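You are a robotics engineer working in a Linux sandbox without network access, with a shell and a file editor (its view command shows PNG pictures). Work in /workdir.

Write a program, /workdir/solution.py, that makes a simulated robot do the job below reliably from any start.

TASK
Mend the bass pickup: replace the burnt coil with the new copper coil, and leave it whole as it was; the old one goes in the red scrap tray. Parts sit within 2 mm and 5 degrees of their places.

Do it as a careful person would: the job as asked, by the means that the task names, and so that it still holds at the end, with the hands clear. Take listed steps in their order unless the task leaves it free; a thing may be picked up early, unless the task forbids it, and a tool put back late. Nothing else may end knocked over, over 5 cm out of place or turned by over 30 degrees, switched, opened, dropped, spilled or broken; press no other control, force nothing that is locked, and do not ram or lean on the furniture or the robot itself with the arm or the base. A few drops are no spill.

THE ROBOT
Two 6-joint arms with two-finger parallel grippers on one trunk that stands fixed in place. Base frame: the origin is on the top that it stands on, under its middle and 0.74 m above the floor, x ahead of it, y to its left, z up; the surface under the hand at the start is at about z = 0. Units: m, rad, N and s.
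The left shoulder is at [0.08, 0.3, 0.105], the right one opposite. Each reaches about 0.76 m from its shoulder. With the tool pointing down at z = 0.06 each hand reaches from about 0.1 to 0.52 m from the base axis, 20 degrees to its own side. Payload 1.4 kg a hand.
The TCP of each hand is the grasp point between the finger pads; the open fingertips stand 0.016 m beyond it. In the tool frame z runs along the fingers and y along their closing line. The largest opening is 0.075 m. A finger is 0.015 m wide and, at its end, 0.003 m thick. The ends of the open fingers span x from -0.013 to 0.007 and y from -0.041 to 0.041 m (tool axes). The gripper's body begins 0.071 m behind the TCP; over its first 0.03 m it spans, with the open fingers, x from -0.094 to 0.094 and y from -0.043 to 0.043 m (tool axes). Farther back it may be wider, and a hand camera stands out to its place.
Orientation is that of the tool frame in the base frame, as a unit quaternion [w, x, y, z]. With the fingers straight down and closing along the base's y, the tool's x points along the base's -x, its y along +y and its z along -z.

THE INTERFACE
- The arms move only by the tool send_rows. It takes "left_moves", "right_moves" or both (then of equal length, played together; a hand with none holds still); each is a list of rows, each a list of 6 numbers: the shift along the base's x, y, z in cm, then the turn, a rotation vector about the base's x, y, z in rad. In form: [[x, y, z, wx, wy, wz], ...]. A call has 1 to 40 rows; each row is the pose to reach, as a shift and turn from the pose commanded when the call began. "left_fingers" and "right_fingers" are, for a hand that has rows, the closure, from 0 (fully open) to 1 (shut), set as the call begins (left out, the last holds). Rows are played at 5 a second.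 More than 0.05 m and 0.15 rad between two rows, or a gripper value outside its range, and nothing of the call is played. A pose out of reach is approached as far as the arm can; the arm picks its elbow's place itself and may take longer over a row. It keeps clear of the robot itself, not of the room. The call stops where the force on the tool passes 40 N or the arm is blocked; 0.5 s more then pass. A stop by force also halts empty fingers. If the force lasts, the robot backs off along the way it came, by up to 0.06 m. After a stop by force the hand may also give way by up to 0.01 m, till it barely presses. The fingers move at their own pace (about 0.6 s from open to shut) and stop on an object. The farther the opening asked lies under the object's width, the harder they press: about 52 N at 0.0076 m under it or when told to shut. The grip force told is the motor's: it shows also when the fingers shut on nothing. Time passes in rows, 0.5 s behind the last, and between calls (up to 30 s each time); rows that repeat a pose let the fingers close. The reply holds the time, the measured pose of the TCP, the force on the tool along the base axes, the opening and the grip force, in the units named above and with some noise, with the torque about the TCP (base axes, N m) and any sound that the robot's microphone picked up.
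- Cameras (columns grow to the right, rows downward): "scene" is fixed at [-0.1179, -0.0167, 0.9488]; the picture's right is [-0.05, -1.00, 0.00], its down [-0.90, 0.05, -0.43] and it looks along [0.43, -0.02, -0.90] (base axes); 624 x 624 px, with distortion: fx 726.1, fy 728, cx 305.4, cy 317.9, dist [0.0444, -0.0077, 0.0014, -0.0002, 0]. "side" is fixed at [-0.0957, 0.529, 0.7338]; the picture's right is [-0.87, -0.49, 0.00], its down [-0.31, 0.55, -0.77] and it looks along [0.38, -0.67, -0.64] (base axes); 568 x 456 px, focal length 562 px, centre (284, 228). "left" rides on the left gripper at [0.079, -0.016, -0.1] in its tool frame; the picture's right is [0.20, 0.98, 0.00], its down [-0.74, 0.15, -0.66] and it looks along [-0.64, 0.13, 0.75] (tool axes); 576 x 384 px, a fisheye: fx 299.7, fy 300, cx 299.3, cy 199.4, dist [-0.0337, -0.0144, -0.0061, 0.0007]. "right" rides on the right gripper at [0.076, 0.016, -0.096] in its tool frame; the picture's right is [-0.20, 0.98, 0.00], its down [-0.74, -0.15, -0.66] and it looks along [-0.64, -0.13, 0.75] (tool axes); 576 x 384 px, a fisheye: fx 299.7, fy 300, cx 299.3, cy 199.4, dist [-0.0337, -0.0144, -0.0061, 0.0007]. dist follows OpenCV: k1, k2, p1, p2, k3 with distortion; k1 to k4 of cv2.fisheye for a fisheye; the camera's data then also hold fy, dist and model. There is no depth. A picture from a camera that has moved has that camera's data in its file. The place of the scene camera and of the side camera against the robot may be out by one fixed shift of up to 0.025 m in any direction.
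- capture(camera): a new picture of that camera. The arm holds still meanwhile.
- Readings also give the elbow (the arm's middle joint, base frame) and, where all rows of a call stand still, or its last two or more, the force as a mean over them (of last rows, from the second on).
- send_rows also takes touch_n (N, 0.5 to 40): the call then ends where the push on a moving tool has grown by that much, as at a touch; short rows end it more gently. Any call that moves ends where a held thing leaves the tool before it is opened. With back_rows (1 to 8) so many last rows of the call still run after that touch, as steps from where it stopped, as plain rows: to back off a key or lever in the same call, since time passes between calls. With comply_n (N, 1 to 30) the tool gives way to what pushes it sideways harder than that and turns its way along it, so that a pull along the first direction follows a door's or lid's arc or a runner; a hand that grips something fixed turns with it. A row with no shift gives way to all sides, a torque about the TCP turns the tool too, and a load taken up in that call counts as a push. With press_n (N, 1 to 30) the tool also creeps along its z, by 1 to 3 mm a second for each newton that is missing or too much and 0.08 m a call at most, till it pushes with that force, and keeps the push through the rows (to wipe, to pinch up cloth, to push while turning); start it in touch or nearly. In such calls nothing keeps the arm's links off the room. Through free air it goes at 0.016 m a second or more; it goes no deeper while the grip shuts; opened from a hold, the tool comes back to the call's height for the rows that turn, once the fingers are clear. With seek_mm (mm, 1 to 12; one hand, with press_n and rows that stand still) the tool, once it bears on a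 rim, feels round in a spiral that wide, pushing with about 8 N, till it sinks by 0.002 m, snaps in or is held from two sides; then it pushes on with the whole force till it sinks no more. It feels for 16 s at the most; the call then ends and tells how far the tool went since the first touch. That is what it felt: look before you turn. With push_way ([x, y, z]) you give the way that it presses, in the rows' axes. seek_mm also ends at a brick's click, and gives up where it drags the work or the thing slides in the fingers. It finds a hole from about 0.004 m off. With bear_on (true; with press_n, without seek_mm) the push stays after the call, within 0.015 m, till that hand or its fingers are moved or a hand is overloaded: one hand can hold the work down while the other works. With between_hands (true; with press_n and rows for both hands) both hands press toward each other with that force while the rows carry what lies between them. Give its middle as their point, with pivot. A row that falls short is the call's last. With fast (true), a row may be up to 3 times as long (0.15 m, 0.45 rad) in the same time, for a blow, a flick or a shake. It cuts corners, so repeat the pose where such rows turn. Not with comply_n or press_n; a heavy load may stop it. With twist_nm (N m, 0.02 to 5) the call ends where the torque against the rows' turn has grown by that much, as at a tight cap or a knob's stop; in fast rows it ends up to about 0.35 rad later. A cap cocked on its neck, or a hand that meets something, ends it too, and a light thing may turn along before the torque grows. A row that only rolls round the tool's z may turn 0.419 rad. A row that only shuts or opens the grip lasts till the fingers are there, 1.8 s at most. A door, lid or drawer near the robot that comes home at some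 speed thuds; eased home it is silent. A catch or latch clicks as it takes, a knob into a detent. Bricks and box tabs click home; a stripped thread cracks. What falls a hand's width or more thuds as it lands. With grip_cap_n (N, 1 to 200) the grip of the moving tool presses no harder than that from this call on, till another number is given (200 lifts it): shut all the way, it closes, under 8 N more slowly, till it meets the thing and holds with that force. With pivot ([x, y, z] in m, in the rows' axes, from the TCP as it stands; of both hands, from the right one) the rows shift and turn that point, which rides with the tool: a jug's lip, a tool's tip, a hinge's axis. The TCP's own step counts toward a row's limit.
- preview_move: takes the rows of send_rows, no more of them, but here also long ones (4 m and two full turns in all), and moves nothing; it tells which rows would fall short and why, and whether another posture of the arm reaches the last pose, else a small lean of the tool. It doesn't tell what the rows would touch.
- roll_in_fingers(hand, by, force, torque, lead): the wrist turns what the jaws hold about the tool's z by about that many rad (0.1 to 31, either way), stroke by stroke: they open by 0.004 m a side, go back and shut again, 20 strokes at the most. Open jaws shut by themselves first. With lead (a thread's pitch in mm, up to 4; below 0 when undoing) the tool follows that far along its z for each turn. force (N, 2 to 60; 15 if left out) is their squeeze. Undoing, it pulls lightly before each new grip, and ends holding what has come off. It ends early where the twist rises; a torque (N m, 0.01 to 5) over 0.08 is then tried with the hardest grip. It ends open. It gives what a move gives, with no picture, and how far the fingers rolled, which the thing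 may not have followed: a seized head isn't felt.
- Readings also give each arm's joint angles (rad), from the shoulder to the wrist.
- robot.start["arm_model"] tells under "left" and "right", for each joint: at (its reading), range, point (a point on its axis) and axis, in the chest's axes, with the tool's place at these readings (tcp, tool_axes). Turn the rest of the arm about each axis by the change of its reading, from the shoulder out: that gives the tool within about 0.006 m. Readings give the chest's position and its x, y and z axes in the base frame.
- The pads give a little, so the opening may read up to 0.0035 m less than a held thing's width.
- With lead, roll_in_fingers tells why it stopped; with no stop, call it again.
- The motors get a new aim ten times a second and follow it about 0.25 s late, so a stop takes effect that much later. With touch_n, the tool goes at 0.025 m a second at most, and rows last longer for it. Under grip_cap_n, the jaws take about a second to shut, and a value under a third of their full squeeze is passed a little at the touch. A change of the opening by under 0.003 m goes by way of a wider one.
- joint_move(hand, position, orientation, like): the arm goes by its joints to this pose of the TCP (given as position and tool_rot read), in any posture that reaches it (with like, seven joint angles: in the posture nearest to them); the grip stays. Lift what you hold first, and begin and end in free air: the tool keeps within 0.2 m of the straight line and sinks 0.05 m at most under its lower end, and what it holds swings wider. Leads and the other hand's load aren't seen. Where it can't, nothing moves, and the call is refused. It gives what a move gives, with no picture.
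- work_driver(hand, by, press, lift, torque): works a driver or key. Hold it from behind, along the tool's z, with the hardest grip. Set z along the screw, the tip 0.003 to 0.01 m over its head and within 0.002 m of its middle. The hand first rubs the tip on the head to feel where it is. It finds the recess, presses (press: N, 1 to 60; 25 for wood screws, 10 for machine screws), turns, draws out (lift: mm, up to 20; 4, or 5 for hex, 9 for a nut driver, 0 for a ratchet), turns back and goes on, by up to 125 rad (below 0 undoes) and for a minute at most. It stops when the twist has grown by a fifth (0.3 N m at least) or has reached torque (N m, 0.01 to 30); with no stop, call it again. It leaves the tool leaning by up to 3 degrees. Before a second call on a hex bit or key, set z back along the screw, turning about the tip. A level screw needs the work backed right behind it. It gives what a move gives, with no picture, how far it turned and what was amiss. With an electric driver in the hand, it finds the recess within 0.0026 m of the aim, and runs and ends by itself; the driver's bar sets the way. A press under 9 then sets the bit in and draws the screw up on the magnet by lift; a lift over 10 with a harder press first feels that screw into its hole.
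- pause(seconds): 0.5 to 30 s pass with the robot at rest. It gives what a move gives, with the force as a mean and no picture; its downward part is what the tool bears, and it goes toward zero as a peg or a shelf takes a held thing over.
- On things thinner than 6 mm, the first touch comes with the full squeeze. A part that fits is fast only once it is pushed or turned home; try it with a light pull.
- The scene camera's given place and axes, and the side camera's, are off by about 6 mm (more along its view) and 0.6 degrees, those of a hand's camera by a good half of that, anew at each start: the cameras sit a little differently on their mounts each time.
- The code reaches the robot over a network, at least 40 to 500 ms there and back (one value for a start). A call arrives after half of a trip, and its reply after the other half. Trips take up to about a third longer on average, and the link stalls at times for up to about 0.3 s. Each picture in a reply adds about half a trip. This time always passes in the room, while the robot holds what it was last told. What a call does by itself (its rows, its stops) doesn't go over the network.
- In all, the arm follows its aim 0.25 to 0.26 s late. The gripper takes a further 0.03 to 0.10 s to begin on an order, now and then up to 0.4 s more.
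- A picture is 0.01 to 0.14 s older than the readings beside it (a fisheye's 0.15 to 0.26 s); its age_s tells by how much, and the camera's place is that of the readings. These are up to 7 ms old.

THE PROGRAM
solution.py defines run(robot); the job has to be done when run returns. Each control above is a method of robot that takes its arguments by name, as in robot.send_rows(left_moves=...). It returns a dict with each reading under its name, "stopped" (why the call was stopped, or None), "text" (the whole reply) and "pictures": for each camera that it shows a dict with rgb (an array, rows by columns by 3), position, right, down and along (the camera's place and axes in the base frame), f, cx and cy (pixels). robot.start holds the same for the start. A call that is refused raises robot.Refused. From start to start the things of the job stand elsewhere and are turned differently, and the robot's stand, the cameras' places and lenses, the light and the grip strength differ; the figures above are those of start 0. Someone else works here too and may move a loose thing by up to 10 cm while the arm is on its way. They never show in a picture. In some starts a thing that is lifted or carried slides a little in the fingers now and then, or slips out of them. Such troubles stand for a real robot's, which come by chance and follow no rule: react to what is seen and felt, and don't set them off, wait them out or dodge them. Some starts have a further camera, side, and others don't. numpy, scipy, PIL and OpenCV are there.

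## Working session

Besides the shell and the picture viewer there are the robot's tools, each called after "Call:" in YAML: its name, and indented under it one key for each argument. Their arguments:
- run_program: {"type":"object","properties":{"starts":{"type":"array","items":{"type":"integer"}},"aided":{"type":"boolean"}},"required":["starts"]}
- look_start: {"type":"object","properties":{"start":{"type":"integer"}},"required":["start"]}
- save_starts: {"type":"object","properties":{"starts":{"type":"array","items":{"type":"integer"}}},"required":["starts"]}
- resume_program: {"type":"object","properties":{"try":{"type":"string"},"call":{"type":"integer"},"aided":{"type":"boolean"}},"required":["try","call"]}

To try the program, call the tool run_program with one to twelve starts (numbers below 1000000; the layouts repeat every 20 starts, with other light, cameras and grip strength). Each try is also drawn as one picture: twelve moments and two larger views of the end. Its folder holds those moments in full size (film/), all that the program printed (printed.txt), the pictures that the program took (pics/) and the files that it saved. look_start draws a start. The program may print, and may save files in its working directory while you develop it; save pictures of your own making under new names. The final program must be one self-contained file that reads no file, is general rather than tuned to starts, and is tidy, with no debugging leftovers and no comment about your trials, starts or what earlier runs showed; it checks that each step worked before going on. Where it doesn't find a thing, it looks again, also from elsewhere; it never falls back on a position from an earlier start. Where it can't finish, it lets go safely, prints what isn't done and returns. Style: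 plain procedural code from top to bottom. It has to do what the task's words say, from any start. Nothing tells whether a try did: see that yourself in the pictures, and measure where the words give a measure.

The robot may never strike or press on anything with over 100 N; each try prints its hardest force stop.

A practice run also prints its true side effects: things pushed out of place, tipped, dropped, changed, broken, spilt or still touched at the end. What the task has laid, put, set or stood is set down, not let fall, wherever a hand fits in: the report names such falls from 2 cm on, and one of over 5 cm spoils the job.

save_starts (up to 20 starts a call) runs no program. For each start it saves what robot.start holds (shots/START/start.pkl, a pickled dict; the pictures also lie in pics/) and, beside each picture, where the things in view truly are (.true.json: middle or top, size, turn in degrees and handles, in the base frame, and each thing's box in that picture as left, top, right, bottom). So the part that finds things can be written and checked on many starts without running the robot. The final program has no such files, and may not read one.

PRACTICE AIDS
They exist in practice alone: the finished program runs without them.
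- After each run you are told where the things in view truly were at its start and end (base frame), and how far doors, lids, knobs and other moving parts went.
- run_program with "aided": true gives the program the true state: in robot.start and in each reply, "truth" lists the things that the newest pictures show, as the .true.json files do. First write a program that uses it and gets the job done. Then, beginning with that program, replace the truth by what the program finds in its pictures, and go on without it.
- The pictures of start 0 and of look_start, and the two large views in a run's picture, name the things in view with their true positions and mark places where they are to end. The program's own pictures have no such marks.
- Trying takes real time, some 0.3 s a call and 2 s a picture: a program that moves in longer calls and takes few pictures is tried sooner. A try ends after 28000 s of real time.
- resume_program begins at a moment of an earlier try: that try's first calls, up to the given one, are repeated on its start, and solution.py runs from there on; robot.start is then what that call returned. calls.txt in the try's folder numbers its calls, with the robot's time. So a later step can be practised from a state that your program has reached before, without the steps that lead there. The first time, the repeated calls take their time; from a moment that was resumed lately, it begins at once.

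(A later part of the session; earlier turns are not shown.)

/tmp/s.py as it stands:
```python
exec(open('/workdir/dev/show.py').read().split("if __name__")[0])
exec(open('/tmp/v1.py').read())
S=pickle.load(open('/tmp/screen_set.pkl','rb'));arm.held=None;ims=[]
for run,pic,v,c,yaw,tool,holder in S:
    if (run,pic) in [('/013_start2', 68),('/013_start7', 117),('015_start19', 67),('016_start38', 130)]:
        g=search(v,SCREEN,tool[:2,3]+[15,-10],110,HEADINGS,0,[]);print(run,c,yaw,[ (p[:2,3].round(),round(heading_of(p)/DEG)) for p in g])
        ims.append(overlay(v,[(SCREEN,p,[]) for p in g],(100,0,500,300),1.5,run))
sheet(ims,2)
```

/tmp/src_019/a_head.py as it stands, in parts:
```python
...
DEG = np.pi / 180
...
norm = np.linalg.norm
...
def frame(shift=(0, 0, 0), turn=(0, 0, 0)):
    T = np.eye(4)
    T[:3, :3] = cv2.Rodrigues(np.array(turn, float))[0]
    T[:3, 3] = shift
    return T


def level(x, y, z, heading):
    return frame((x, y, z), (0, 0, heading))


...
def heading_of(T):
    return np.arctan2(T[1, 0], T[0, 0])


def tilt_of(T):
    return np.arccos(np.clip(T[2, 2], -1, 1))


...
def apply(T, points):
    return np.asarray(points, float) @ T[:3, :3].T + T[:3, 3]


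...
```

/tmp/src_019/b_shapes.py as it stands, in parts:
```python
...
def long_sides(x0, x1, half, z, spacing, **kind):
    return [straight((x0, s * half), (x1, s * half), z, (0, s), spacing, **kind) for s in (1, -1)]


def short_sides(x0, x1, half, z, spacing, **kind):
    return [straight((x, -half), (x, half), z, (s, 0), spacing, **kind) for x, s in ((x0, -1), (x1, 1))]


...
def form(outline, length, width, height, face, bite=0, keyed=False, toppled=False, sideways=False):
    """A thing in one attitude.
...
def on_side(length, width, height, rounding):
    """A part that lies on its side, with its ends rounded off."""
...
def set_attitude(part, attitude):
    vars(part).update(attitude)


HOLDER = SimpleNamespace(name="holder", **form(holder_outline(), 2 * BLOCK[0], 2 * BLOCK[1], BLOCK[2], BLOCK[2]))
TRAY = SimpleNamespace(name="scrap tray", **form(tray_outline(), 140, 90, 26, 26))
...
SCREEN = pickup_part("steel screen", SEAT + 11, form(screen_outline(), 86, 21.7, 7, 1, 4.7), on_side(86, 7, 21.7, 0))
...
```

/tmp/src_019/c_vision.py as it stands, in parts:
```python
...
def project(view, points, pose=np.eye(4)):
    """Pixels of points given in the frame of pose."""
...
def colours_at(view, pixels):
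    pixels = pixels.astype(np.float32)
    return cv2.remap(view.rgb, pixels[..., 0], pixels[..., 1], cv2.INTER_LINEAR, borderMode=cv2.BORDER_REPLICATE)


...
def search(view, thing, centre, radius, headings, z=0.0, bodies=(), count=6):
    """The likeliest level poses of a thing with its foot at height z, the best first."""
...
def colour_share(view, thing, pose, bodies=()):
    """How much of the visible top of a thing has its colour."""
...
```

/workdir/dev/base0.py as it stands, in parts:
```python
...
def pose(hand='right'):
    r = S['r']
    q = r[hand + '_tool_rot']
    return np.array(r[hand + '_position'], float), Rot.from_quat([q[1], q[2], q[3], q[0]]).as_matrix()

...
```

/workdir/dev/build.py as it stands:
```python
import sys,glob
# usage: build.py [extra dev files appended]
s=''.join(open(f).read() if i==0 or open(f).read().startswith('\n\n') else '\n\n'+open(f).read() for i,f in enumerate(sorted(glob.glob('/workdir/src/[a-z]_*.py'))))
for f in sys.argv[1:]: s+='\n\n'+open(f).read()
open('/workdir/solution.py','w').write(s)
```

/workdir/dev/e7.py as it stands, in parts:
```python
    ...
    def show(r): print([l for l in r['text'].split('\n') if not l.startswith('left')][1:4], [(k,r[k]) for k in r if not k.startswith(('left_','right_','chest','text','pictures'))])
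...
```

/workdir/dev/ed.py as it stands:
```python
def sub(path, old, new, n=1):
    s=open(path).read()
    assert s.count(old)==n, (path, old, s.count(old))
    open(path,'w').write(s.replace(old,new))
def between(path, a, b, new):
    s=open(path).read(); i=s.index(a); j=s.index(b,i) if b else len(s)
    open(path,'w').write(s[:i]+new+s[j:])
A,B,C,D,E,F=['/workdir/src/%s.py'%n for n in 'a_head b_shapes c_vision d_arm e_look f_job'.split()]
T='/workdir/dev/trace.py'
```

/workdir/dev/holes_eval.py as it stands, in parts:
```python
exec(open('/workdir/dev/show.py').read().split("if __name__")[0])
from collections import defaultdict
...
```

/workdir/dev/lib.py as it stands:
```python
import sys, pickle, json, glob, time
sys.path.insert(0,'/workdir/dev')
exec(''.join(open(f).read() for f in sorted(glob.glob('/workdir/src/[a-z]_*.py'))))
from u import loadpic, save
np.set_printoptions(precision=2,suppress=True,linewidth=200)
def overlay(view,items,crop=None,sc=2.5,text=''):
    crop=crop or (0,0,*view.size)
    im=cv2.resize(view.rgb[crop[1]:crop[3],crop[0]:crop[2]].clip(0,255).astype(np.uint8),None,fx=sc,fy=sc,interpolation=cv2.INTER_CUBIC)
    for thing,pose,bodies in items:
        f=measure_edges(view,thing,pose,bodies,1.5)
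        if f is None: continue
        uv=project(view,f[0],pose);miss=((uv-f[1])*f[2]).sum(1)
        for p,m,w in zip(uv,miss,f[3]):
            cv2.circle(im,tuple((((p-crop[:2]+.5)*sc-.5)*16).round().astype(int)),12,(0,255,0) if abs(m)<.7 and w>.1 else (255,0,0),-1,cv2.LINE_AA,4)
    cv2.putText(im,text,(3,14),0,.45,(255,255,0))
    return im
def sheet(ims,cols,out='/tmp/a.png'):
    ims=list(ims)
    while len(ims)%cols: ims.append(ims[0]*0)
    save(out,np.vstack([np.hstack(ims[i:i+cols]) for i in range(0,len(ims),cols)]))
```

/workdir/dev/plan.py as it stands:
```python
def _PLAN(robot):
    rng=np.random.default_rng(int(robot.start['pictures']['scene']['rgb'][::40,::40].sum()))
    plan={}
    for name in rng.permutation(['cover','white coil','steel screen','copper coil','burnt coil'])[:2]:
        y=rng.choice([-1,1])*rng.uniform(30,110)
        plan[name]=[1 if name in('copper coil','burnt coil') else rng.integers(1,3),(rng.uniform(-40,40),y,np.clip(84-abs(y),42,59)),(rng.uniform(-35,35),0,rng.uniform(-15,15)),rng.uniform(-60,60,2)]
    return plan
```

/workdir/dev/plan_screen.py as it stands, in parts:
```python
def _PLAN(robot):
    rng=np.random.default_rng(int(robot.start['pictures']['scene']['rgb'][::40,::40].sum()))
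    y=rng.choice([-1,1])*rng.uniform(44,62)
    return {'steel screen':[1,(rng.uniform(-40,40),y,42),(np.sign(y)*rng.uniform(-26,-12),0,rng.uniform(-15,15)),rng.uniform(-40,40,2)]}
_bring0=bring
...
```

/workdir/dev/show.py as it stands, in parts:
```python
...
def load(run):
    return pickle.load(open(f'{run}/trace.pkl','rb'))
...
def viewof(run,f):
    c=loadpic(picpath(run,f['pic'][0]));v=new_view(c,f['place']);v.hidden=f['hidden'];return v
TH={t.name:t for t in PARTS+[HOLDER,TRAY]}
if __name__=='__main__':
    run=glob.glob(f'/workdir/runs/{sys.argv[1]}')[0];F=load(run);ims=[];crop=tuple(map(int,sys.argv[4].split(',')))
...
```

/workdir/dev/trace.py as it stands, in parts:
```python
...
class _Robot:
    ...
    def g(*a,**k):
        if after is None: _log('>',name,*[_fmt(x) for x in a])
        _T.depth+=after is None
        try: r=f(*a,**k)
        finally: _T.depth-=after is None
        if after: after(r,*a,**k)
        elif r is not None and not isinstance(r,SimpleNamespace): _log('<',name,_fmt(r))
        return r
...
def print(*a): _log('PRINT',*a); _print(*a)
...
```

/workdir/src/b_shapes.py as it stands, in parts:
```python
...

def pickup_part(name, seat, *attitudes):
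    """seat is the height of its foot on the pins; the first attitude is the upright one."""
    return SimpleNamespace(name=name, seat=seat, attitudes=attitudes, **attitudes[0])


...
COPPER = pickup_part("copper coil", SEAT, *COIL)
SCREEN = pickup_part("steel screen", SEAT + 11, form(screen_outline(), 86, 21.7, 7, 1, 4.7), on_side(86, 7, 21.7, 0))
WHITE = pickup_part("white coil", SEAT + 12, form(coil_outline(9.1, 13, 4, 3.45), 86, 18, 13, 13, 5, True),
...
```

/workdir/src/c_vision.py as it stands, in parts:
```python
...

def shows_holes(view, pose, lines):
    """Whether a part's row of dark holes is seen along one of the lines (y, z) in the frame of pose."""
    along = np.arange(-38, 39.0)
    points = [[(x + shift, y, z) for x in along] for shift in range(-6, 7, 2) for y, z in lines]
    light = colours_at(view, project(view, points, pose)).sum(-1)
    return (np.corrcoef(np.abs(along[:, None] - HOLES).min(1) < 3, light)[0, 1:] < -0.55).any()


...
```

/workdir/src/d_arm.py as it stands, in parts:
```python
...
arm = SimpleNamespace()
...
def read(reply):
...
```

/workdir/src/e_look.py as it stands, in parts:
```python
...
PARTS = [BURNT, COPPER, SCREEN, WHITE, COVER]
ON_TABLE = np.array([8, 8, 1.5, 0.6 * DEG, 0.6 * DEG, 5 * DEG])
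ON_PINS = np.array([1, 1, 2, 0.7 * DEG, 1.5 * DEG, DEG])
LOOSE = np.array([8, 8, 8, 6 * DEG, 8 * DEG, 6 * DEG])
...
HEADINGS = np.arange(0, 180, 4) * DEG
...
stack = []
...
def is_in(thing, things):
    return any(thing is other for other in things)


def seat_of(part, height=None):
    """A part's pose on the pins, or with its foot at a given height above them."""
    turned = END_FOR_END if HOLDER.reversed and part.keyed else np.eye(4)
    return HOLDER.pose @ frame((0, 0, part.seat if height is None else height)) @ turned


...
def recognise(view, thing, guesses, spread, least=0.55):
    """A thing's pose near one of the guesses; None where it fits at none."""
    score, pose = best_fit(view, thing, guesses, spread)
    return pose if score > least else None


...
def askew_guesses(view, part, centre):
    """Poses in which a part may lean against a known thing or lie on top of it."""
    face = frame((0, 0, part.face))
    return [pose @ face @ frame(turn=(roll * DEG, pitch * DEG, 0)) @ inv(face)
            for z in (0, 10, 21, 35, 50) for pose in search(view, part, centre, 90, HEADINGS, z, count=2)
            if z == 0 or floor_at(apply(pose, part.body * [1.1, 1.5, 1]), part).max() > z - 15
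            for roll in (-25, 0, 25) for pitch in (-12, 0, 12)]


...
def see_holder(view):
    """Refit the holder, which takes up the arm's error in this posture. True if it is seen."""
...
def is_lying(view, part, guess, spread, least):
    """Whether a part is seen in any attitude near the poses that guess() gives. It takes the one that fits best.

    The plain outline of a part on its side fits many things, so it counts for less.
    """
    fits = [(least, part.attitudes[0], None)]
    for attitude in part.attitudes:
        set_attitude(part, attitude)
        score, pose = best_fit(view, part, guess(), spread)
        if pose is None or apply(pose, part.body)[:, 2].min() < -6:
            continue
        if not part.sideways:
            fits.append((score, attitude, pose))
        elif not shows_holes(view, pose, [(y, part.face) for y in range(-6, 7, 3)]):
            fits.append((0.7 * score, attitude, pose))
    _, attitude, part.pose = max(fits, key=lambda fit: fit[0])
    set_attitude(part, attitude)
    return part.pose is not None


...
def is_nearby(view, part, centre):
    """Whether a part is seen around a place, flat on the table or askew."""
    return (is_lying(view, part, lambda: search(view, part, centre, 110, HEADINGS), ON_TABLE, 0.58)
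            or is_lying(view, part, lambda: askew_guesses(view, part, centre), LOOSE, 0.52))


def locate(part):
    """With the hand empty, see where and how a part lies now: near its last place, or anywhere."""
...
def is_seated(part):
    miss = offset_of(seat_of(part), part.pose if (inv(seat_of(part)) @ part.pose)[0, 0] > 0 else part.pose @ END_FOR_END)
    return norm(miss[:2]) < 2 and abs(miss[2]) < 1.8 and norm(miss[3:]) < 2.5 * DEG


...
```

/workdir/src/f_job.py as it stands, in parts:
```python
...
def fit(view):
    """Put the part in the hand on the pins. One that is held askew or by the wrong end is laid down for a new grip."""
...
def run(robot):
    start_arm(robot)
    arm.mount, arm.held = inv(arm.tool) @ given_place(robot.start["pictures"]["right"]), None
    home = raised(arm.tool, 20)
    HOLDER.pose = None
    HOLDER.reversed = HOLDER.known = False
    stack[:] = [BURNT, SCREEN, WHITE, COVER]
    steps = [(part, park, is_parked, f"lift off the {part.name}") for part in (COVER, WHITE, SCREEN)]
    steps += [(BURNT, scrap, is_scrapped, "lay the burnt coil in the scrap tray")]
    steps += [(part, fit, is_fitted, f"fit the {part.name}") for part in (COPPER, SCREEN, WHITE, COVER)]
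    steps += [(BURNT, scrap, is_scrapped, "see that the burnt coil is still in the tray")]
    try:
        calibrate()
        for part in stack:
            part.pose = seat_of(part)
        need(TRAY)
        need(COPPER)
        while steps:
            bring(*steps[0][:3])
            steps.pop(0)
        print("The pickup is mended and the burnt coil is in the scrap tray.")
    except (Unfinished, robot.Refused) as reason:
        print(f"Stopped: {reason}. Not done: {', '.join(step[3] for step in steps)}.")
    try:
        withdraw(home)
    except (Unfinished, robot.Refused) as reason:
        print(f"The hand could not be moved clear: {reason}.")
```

```bash
cd /workdir && cat > dev/nearby_eval.py <<'E'
# offline: is_nearby on logged pictures.  nearby_eval.py pos|neg [k of 2]
import sys
exec(open('/workdir/dev/show.py').read().split("if __name__")[0])
cv2.setNumThreads(1)
KEY={'cover':'cover','white coil':'white','steel screen':'screen','copper coil':'copper','burnt coil':'burnt'}
mode=sys.argv[1]; cases=[]
for run in sorted(glob.glob('/workdir/runs/01[4-9]*')+glob.glob('/workdir/runs/02*')):
    try: F=load(run)
    except Exception: continue
    seen=set(); known={}; per={}
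    for f in F:
        for t in f['truth'] or []:
            for n,k in KEY.items():
                if k in t['name'] and 'centre' in t: known[n]=t
        if f['thing'] not in KEY or f['held'] or f['pic'][1]!='right' or f['pic'] in seen or not 88<f['tool'][2,3]<120 or f['holder'] is None: continue
        seen.add(f['pic'])
        here=(f['tool']@frame((-25,0,0)))[:2,3]
        for n,t in known.items():
            c=np.array(t['centre'])*1000; d=norm(c[:2]-here)
            if mode=='pos' and n==f['thing'] and 8<abs(t['tilt']) and d<90 and (n=='cover' or t['tilt']<150):
                key=(n,round(t['tilt']/10),*(c/15).round())
            elif mode=='neg' and n!=f['thing'] and (d>230 or (n in f['stack'][:-1] and 'cover' in f['stack'])) and n!='burnt coil':
                key=(n,round(here[0]/200))
            else: continue
            if key in per: continue
            per[key]=1; cases.append((run,f,n,t,here,dict(known)))
if mode=='neg': cases=[cases[i] for i in np.random.default_rng(0).permutation(len(cases))[:int(os.environ.get('N',60))]]
if len(sys.argv)>2: cases=cases[int(sys.argv[2])::2]
bf=best_fit
def best_fit(view,thing,guesses,spread):
    r=bf(view,thing,guesses,spread)
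    if r[1] is not None: log.append('%d%s:%d'%([a['outline'] is thing.outline for a in thing.attitudes].index(True),'a' if spread is LOOSE else '',r[0]*100))
    return r
for run,f,n,t,here,known in cases:
    part=TH[n]; arm.held=None; HOLDER.pose=f['holder']; HOLDER.reversed=False; TRAY.pose=HOLDER.pose@level(160,15,0,90*DEG)
    stack[:]=[TH[s] for s in f['stack'] if s!=n]
    for p in PARTS:
        set_attitude(p,p.attitudes[0]); k=known.get(p.name)
        p.pose=seat_of(p) if k is None or is_in(p,stack) else level(*np.array(k['centre'][:2])*1000,0,k['yaw']*DEG)
    v=viewof(run,f); log=[]; t0=time.time()
    ok=is_nearby(v,part,here); c=np.array(t['centre'])*1000
    err=norm(apply(part.pose,(0,0,part.height/2))[:2]-c[:2]) if ok else 0
    att=[a['outline'] is part.outline for a in part.attitudes].index(True)
    verdict=('none' if not ok else 'FALSE' if err>25 else 'ok' if att==(0 if t['tilt']<50 else 1 if t['tilt']<135 else 2) else 'WRONG')
    if mode=='pos' or ok: print(run[14:].replace('start',''),f['pic'][0],n.split()[0],'z%d t%d'%(c[2],t['tilt']),'|',' '.join(log),'|',verdict,'att%d t%.0f e%.0f'%(att,tilt_of(part.pose)/DEG,err) if ok else '','%.0fs'%(time.time()-t0),flush=True)
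print(len(cases),'cases')
E
export OMP_NUM_THREADS=1 OPENBLAS_NUM_THREADS=1; (python3 dev/nearby_eval.py pos > /tmp/pos.txt 2>&1 & N=50 python3 dev/nearby_eval.py neg > /tmp/neg.txt 2>&1; wait); cat /tmp/pos.txt /tmp/neg.txt
```

```text
014_14 39 cover z14 t180 | 0:54 1:68 2:90 | ok att2 t1 e4 2s
014_14 82 cover z13 t90 | 0:48 1:96 2:34 | ok att1 t1 e6 2s
014_15 66 white z9 t90 | 0:20 1:92 | ok att1 t0 e5 1s
014_15 80 white z9 t90 | 0:32 1:86 | ok att1 t1 e6 1s
014_15 108 white z9 t90 | 0:39 1:72 0a:56 1a:97 | ok att1 t9 e5 10s
014_15 122 white z9 t90 | 0:34 1:83 | ok att1 t0 e6 1s
014_15 150 white z9 t90 | 0:38 1:68 0a:50 1a:97 | ok att1 t4 e5 12s
014_15 164 white z9 t90 | 0:31 1:94 | ok att1 t0 e6 1s
014_15 178 white z9 t90 | 0:26 1:86 | ok att1 t1 e6 1s
014_18 39 cover z14 t180 | 0:32 1:51 2:97 | ok att2 t0 e16 2s
014_18 77 cover z14 t180 | 0:47 1:70 2:88 | ok att2 t1 e14 2s
015_14 38 cover z14 t180 | 0:50 1:71 2:94 | ok att2 t1 e4 2s
015_18 39 cover z14 t180 | 0:27 1:55 2:97 | ok att2 t1 e15 2s
016_21 35 cover z18 t65 | 0:35 1:65 2:40 0a:48 1a:90 2a:52 | ok att1 t26 e12 18s
016_21 57 cover z19 t139 | 0:48 1:41 2:90 | ok att2 t1 e22 2s
016_21 80 cover z13 t90 | 0:58 1:94 2:33 | ok att1 t1 e13 2s
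016_26 37 cover z13 t90 | 0:57 1:95 2:21 | ok att1 t1 e11 2s
016_27 333 cover z13 t90 | 0:55 1:98 2:30 | ok att1 t1 e2 2s
016_34 257 cover z14 t180 | 0:37 1:45 2:64 | ok att2 t0 e4 2s
016_34 285 cover z13 t90 | 0:57 1:98 2:33 | ok att1 t0 e6 2s
016_38 41 cover z13 t90 | 0:46 1:98 2:36 | ok att1 t1 e16 2s
017_21 37 cover z19 t148 | 0:29 1:64 2:45 0a:43 1a:74 2a:69 | ok att2 t24 e17 15s
017_21 73 cover z14 t180 | 0:42 1:40 2:58 | ok att2 t0 e10 2s
017_21 88 cover z14 t180 | 0:39 1:37 2:65 | ok att2 t0 e11 2s
017_21 155 cover z13 t90 | 0:57 1:98 2:41 | ok att1 t1 e10 2s
017_24 255 cover z13 t90 | 0:49 1:99 2:39 | ok att1 t1 e21 2s
017_25 40 cover z13 t90 | 0:43 1:99 2:36 | ok att1 t0 e14 2s
017_25 86 cover z13 t90 | 0:57 1:77 2:45 0a:52 1a:93 2a:45 | ok att1 t3 e9 10s
017_25 141 cover z13 t90 | 0:47 1:96 2:41 | ok att1 t1 e11 2s
017_25 200 steel z33 t90 | 0:30 1:56 0a:36 1a:94 | none  12s
017_25 293 steel z27 t9 | 0:32 1:35 0a:76 1a:70 | ok att0 t6 e12 11s
017_25 320 steel z11 t90 | 0:25 1:80 0a:21 1a:91 | ok att1 t12 e22 12s
017_28 37 cover z14 t180 | 0:48 1:44 2:86 | ok att2 t0 e9 2s
017_28 59 cover z13 t90 | 0:56 1:97 2:43 | ok att1 t0 e6 2s
018_23 162 white z9 t90 | 0:34 1:89 | ok att1 t0 e7 1s
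018_48 161 white z9 t90 | 0:34 1:68 0a:43 1a:98 | ok att1 t7 e10 6s
019_36 71 steel z53 t31 | 0:40 1:69 0a:63 1a:86 | ok att0 t29 e9 12s
019_36 99 steel z11 t90 | 0:34 1:87 | ok att1 t0 e10 1s
019_36 174 steel z11 t90 | 0:32 1:80 0a:54 1a:63 | FALSE att0 t23 e46 11s
019_37 231 white z9 t90 | 0:29 1:90 | ok att1 t1 e6 1s
019_41 198 steel z11 t90 | 0:16 1:41 0a:19 1a:44 | none  7s
021_50 67 steel z22 t25 | 0:24 1:83 | FALSE att1 t0 e156 1s
42 cases
017_24 251 white z44 t0 | 0:35 1:38 0a:96 1a:86 | ok att0 t2 e22 13s
016_38 37 white z44 t0 | 0:39 1:46 0a:93 1a:78 | ok att0 t2 e14 12s
014_15 23 white z44 t0 | 0:41 1:47 0a:45 1a:76 | FALSE att1 t26 e200 6s
016_27 324 white z44 t0 | 0:30 1:55 0a:94 1a:77 | ok att0 t3 e5 9s
50 cases
```

```bash
cd /workdir && python3 - <<'E'
exec(open('dev/ed.py').read())
sub(E,'''        if not part.sideways:
            fits.append((score, attitude, pose))
        elif not shows_holes(view, pose, [(y, part.face) for y in range(-6, 7, 3)]):
            fits.append((0.7 * score, attitude, pose))
''','''        if not part.sideways:
            fits.append((score, attitude, pose))
        elif not shows_holes(view, pose, [(y, part.face) for y in range(-6, 7, 3)]) and not runs_on(view, part, pose):
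            fits.append((0.7 * score, attitude, pose))
''')
sub(C,'''def shows_holes(''','''def runs_on(view, thing, pose):
    """Whether a thing's colour goes on beyond one of its ends, as along the edge of something larger."""
    return any(colour_share(view, thing, pose @ frame((side * 0.7 * thing.length, 0, 0))) > 0.85 for side in (1, -1))


def shows_holes(''')
sub(E,'''            for roll in (-25, 0, 25) for pitch in (-12, 0, 12)]''','''            for roll in (-25, 0, 25) for pitch in ((-12, 0, 12) if roll else (-24, -12, 0, 12, 24))]''')
E
export OMP_NUM_THREADS=1 OPENBLAS_NUM_THREADS=1; (python3 dev/nearby_eval.py pos > /tmp/pos2.txt 2>&1 & N=70 python3 dev/nearby_eval.py neg > /tmp/neg2.txt 2>&1; wait); diff <(sed -E 's/ [0-9]+s$//' /tmp/pos.txt) <(sed -E 's/ [0-9]+s$//' /tmp/pos2.txt) | grep '^>'; cat /tmp/neg2.txt
```

```text
> 019_36 99 steel z11 t90 | 0:34 1:87 0a:60 1a:73 | FALSE att0 t4 e56
> 019_36 174 steel z11 t90 | 0:32 1:80 0a:54 1a:65 | FALSE att0 t23 e46
> 021_50 67 steel z22 t25 | 0:24 1:83 0a:73 1a:58 | ok att0 t25 e14
017_24 251 white z44 t0 | 0:35 1:38 0a:96 1a:86 | ok att0 t2 e22 9s
016_38 37 white z44 t0 | 0:39 1:46 0a:93 1a:78 | ok att0 t2 e14 9s
016_27 324 white z44 t0 | 0:30 1:55 0a:94 1a:77 | ok att0 t3 e5 14s
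016_38 37 steel z40 t0 | 0:39 1:48 0a:54 1a:79 | WRONG att1 t32 e21 11s
70 cases
```

```bash
cd /workdir && python3 dev/show.py 019_start36 3 1.3 130,10,430,290 99:steel 174:steel 71:steel && cp /tmp/a.png /tmp/b1.png && python3 dev/show.py 019_start41 3 1.3 130,10,430,290 196:steel 198:steel 200:steel && python3 -c "
import cv2,numpy as np
cv2.imwrite('/tmp/a.png',np.vstack([cv2.imread('/tmp/b1.png'),cv2.imread('/tmp/a.png')]))"
```

```text
(no output)
```

View /tmp/a.png

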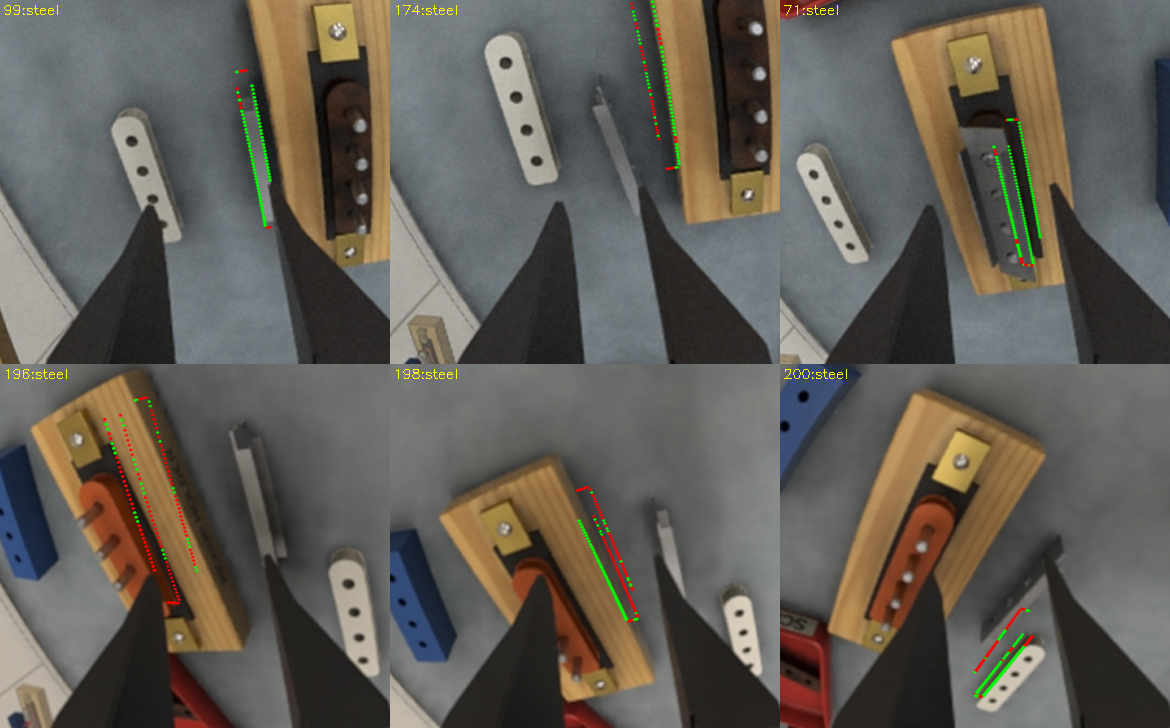

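```bash
cd /workdir && cat > dev/side_eval.py <<'E'
import sys
exec(open('/workdir/dev/show.py').read().split("if __name__")[0])
cv2.setNumThreads(1)
cases=[]
for run in ['017_start25','019_start36','019_start41']:
    run='/workdir/runs/'+run; seen=set(); per={}
    for f in load(run):
        t=[x for x in f['truth'] or [] if 'screen' in x['name']]
        if f['thing']!='steel screen' or f['held'] or f['pic'][1]!='right' or f['pic'] in seen or not t or t[0]['tilt']!=90 or t[0]['centre'][2]>0.015 or not 50<f['tool'][2,3]<120: continue
        seen.add(f['pic']); c=np.array(t[0]['centre'])*1000
        key=(*(c/10).round(),*(f['tool'][:3,3]/15).round(),round(heading_of(f['tool'])*3))
        if key in per or norm(c[:2]-f['tool'][:2,3])>110: continue
        per[key]=1
        # offset of the program's frame from the truth
        tr=[x for g in load(run)[:8] for x in g['truth'] or [] if 'cover' in x['name']][0]
        cases.append((run,f,c[:2]+f['holder'][:2,3]-np.array(tr['centre'][:2])*1000,t[0]['yaw'],viewof(run,f)))
def variant(k):
    a,b,h=35,3.5,21.7; up=dict(step=(0.58,0.58,0.58))
    if k==0: return SCREEN.attitudes[1]
    if k==1: rows=long_sides(-a,a,b,h,2)+short_sides(-a,a,b,h,0.6)
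    if k==2: rows=long_sides(-a,a,b,h,2,**up)+short_sides(-a,a,b,h,0.6,**up)
    if k==3: rows=long_sides(-a,a,b,h,2,**up)+short_sides(-a,a,b,h,0.6,**up)+long_sides(-a,a,b,h,4,wall=h,silhouette=1)
    return form(np.vstack(rows),86,7,h,h,0.4*h,toppled=True,sideways=True)
for k in map(int,sys.argv[1:]):
    set_attitude(SCREEN,variant(k)); out=[]; ims=[]
    for run,f,c,yaw,v in cases:
        arm.held=None; HOLDER.pose=f['holder']; stack[:]=[]
        s,p=best_fit(v,SCREEN,search(v,SCREEN,c+[20,25],110,HEADINGS),ON_TABLE)
        s0,p0=best_fit(v,SCREEN,[level(*c,0,yaw*DEG)],ON_TABLE)
        e=norm(p[:2,3]-c) if p is not None else 999
        def col(x): return np.log(colours_at(v,project(v,[[(x+d,0,21.7) for d in np.linspace(-10,10,9)]],p))[0].mean(0)+4)
        diff=min(norm(col(s_*58)-col(s_*15)) for s_ in (1,-1)) if p is not None else 0
        out.append('%d/%d:e%d%s d%d'%(s*100,s0*100,e,'R' if p is not None and runs_on(v,SCREEN,p) else '',diff*100))
        ims.append(overlay(v,[(SCREEN,p,[])] if p is not None else [],(130,10,430,290),0.8,run[-2:]+' '+str(f['pic'][0])))
    print(k,' | '.join(out)); sheet(ims,6,f'/tmp/v{k}.png')
E
export OMP_NUM_THREADS=1 OPENBLAS_NUM_THREADS=1; (python3 dev/side_eval.py 0 1 & python3 dev/side_eval.py 2 3; wait)
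```

```text
0 78/80:e10 d25 | 54/60:e8 d8 | 74/75:e8 d17 | 64/62:e11 d50 | 80/82:e8 d4 | 87/87:e9 d26 | 64/62:e7 d34 | 80/79:e2 d29 | 88/88:e2 d24 | 89/89:e1R d15 | 63/63:e9 d12 | 78/78:e7 d9 | 63/73:e81R d5 | 58/79:e48R d17 | 94/94:e4 d46 | 39/88:e129 d1 | 64/57:e61 d10 | 63/63:e3 d7 | 38/72:e159 d1 | 47/85:e158 d29 | 41/89:e34 d15 | 53/74:e65 d62 | 83/83:e0 d48 | 81/81:e1 d58 | 86/86:e2 d29 | 83/83:e2 d27 | 83/83:e2 d36
1 85/85:e0 d47 | 77/77:e1 d7 | 81/82:e2 d9 | 84/84:e0 d58 | 81/81:e1 d9 | 89/89:e1R d43 | 85/89:e2 d43 | 73/79:e3 d34 | 94/94:e2 d26 | 93/93:e1R d16 | 87/83:e1 d34 | 83/80:e3 d4 | 67/88:e148R d7 | 92/87:e3 d7 | 98/98:e0 d66 | 93/93:e1 d10 | 92/88:e2 d30 | 86/84:e3 d21 | 69/72:e5 d36 | 46/94:e160 d42 | 38/99:e34 d11 | 83/83:e2 d14 | 86/86:e2 d48 | 87/87:e0 d58 | 57/59:e0 d26 | 73/50:e2 d32 | 71/80:e3 d21
2 82/82:e0 d47 | 77/77:e1 d7 | 80/79:e2 d9 | 84/84:e0 d58 | 79/79:e1 d9 | 89/89:e1R d43 | 85/85:e2 d43 | 73/75:e3 d34 | 94/94:e2 d26 | 92/92:e1R d16 | 84/83:e2 d34 | 72/67:e3 d4 | 63/83:e147R d8 | 93/92:e3 d7 | 97/97:e0 d66 | 95/95:e1 d10 | 91/80:e2 d30 | 78/76:e3 d22 | 87/50:e170R d3 | 94/94:e2 d19 | 27/99:e149 d22 | 72/72:e2 d18 | 87/82:e2 d48 | 87/87:e0 d58 | 55/57:e0 d26 | 71/47:e2 d32 | 49/54:e3 d20
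3 81/81:e0 d47 | 70/70:e1 d7 | 78/79:e2 d9 | 74/74:e0 d58 | 82/82:e1 d9 | 91/91:e1R d43 | 77/77:e2 d43 | 78/79:e3 d34 | 94/94:e2 d26 | 93/93:e1R d16 | 76/76:e2 d34 | 77/73:e3 d4 | 72/81:e132R d13 | 87/87:e3 d7 | 98/98:e0 d66 | 73/92:e135R d20 | 81/72:e2 d30 | 71/68:e4 d9 | 60/55:e132R d9 | 73/93:e10 d11 | 13/99:e36 d23 | 66/77:e11 d18 | 88/85:e1 d48 | 86/86:e0 d66 | 67/67:e0 d26 | 80/78:e2 d21 | 61/66:e3 d20
```

```bash
cd /workdir && python3 - <<'E'
exec(open('dev/ed.py').read())
sub(E,''' and not runs_on(view, part, pose):
            fits.append((0.7 * score''',''':
            fits.append((0.75 * score''')
between(C,'def runs_on(','def shows_holes(','')
sub(B,'''def pickup_part(''','''def screen_on_side():
    """The screen on its side shows little but its upper rim."""
    rows = long_sides(-35, 35, 3.5, 21.7, 2) + short_sides(-35, 35, 3.5, 21.7, 0.6)
    return form(np.vstack(rows), 86, 7, 21.7, 21.7, 8.7, toppled=True, sideways=True)


def pickup_part(''')
sub(B,'on_side(86, 7, 21.7, 0))','screen_on_side())')
E
export OMP_NUM_THREADS=1 OPENBLAS_NUM_THREADS=1; (python3 dev/nearby_eval.py pos > /tmp/pos2.txt 2>&1 & N=70 python3 dev/nearby_eval.py neg > /tmp/neg2.txt 2>&1; wait); grep -E "steel|FALSE|WRONG|none" /tmp/pos2.txt; cat /tmp/neg2.txt
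```

```text
Still running in the background as job /tmp/bash_jobs.1000/6001895e33a3 (pid 8421).
```

```bash
cat /tmp/bash_jobs.1000/6001895e33a3/stdout
```

```text
017_25 200 steel z33 t90 | 0:30 1:48 0a:36 1a:88 | ok att1 t3 e13 7s
017_25 293 steel z27 t9 | 0:32 1:62 0a:76 1a:77 | ok att0 t6 e12 8s
017_25 320 steel z11 t90 | 0:25 1:85 | ok att1 t0 e14 1s
019_36 71 steel z53 t31 | 0:40 1:80 | FALSE att1 t0 e78 1s
019_36 99 steel z11 t90 | 0:34 1:89 | ok att1 t0 e10 1s
019_36 174 steel z11 t90 | 0:32 1:92 | ok att1 t0 e11 1s
019_41 198 steel z11 t90 | 0:16 1:38 0a:19 1a:54 | none  5s
021_50 67 steel z22 t25 | 0:24 1:89 | FALSE att1 t0 e164 1s
017_24 251 white z44 t0 | 0:35 1:38 0a:96 1a:86 | ok att0 t2 e22 9s
016_38 37 white z44 t0 | 0:39 1:46 0a:93 1a:78 | ok att0 t2 e14 10s
017_21 37 steel z40 t0 | 0:36 1:49 0a:51 1a:88 | WRONG att1 t19 e15 9s
014_15 23 white z44 t0 | 0:41 1:47 0a:45 1a:76 | FALSE att1 t26 e200 4s
016_27 324 white z44 t0 | 0:30 1:55 0a:94 1a:77 | ok att0 t3 e5 10s
016_38 37 steel z40 t0 | 0:39 1:50 0a:54 1a:84 | WRONG att1 t32 e23 9s
70 cases
```

```bash
cd /workdir && python3 - <<'E'
exec(open('dev/ed.py').read())
between(E,'def is_lying(','def locate(','''def lying_fits(view, part, guess, spread, least):
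    """Score, attitude and pose of each good fit of a part, in any attitude, near the poses that guess() gives.

    The plain outline of a part on its side fits many things, so it counts for less.
    """
    fits = []
    for attitude in part.attitudes:
        set_attitude(part, attitude)
        score, pose = best_fit(view, part, guess(), spread)
        score *= 0.7 if part.sideways else 1
        if (score > least and apply(pose, part.body)[:, 2].min() > -6
                and not (part.sideways and shows_holes(view, pose, [(y, part.face) for y in range(-6, 7, 3)]))):
            fits.append((score, attitude, pose))
    return fits


def adopt(part, fits):
    """Give a part the attitude and pose of the best of these fits. False if there is none."""
    if fits:
        _, attitude, part.pose = max(fits, key=lambda fit: fit[0])
        set_attitude(part, attitude)
    return bool(fits)


def is_where_laid(view, part, last):
    """Whether a part is seen at its last place, be it on the pins or on the table."""
    if norm(last[:2, 3] - HOLDER.pose[:2, 3]) < 40:
        set_attitude(part, part.attitudes[0])
        stack.append(part)
        part.pose = recognise(view, part, [seat_of(part)], ON_PINS, 0.5) if see_holder(view) else None
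        if part.pose is not None and is_seated(part):
            return True
        stack.pop()
    return adopt(part, lying_fits(view, part, lambda: [last], ON_TABLE if last[2, 3] < 8 else LOOSE, 0.58))


def is_nearby(view, part, centre):
    """Whether a part is seen around a place, flat on the table or askew."""
    flat = lying_fits(view, part, lambda: search(view, part, centre, 110, HEADINGS), ON_TABLE, 0.57)
    if adopt(part, flat) and not part.sideways:
        return True
    askew = lying_fits(view, part, lambda: askew_guesses(view, part, centre), LOOSE, 0.54)
    return adopt(part, flat + [(0.9 * score, *rest) for score, *rest in askew])


''')
E
export OMP_NUM_THREADS=1 OPENBLAS_NUM_THREADS=1; (python3 dev/nearby_eval.py pos 0 > /tmp/pos2.txt 2>&1 & python3 dev/nearby_eval.py pos 1 > /tmp/pos3.txt 2>&1; wait); cat /tmp/pos2.txt /tmp/pos3.txt | grep -v "ok att2" | sort
```

```text
014_14 82 cover z13 t90 | 0:48 1:96 2:34 0a:51 1a:97 2a:37 | ok att1 t1 e6 6s
014_15 108 white z9 t90 | 0:39 1:72 0a:56 1a:97 | ok att1 t9 e5 9s
014_15 122 white z9 t90 | 0:34 1:83 0a:51 1a:97 | ok att1 t1 e12 9s
014_15 150 white z9 t90 | 0:38 1:68 0a:50 1a:97 | ok att1 t4 e5 10s
014_15 164 white z9 t90 | 0:31 1:94 0a:58 1a:97 | ok att1 t0 e6 9s
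014_15 178 white z9 t90 | 0:26 1:86 0a:60 1a:96 | ok att1 t3 e6 7s
014_15 66 white z9 t90 | 0:20 1:92 0a:54 1a:98 | ok att1 t0 e5 9s
014_15 80 white z9 t90 | 0:32 1:86 0a:54 1a:98 | ok att1 t8 e7 10s
016_21 35 cover z18 t65 | 0:35 1:65 2:40 0a:48 1a:90 2a:52 | ok att1 t26 e12 13s
016_21 80 cover z13 t90 | 0:58 1:94 2:33 0a:59 1a:94 2a:42 | ok att1 t1 e13 14s
016_26 37 cover z13 t90 | 0:57 1:95 2:21 0a:59 1a:98 2a:23 | ok att1 t1 e11 6s
016_27 333 cover z13 t90 | 0:55 1:98 2:30 0a:57 1a:98 2a:40 | ok att1 t1 e2 9s
016_34 285 cover z13 t90 | 0:57 1:98 2:33 0a:57 1a:98 2a:45 | ok att1 t0 e6 8s
016_38 41 cover z13 t90 | 0:46 1:98 2:36 0a:62 1a:98 2a:41 | ok att1 t1 e16 6s
017_21 155 cover z13 t90 | 0:57 1:98 2:41 0a:57 1a:98 2a:55 | ok att1 t1 e10 7s
017_24 255 cover z13 t90 | 0:49 1:99 2:39 0a:61 1a:99 2a:41 | ok att1 t1 e21 9s
017_25 141 cover z13 t90 | 0:47 1:96 2:41 0a:51 1a:97 2a:41 | ok att1 t1 e11 8s
017_25 200 steel z33 t90 | 0:30 1:48 0a:36 1a:88 | ok att1 t3 e13 12s
017_25 293 steel z27 t9 | 0:32 1:62 0a:76 1a:77 | ok att0 t6 e12 10s
017_25 320 steel z11 t90 | 0:25 1:85 0a:21 1a:95 | ok att1 t14 e15 11s
017_25 40 cover z13 t90 | 0:43 1:99 2:36 0a:51 1a:99 2a:43 | ok att1 t0 e14 14s
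017_25 86 cover z13 t90 | 0:57 1:77 2:45 | WRONG att0 t0 e9 2s
017_28 59 cover z13 t90 | 0:56 1:97 2:43 0a:58 1a:99 2a:43 | ok att1 t0 e6 7s
018_23 162 white z9 t90 | 0:34 1:89 0a:45 1a:97 | ok att1 t0 e7 6s
018_48 161 white z9 t90 | 0:34 1:68 0a:43 1a:98 | ok att1 t7 e10 5s
019_36 174 steel z11 t90 | 0:32 1:92 0a:54 1a:98 | ok att1 t0 e11 10s
019_36 71 steel z53 t31 | 0:40 1:80 0a:63 1a:86 | ok att0 t29 e9 11s
019_36 99 steel z11 t90 | 0:34 1:89 0a:60 1a:97 | ok att1 t0 e10 9s
019_37 231 white z9 t90 | 0:29 1:90 0a:47 1a:98 | ok att1 t1 e6 6s
019_41 198 steel z11 t90 | 0:16 1:38 0a:19 1a:54 | none  9s
021_50 67 steel z22 t25 | 0:24 1:89 0a:73 1a:62 | ok att0 t25 e14 7s
21 cases
21 cases
```

```bash
cd /workdir && python3 - <<'E'
exec(open('dev/ed.py').read())
between(E,'    flat = lying_fits(view, part, lambda: search','def locate(','''    fits = lying_fits(view, part, lambda: search(view, part, centre, 110, HEADINGS), ON_TABLE, 0.56)
    if not any(score > 0.65 and not attitude["sideways"] for score, attitude, _ in fits):
        askew = lying_fits(view, part, lambda: askew_guesses(view, part, centre), LOOSE, 0.54)
        fits += [(0.9 * score, *rest) for score, *rest in askew]
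    return adopt(part, fits)


''')
E
export OMP_NUM_THREADS=1 OPENBLAS_NUM_THREADS=1; (python3 dev/nearby_eval.py pos 0 > /tmp/pos2.txt 2>&1 & python3 dev/nearby_eval.py pos 1 > /tmp/pos3.txt 2>&1; wait); cat /tmp/pos2.txt /tmp/pos3.txt | grep -v " ok att"; python3 dev/build.py dev/trace.py
```

```text
019_41 198 steel z11 t90 | 0:16 1:38 0a:19 1a:54 | none  9s
21 cases
21 cases
```

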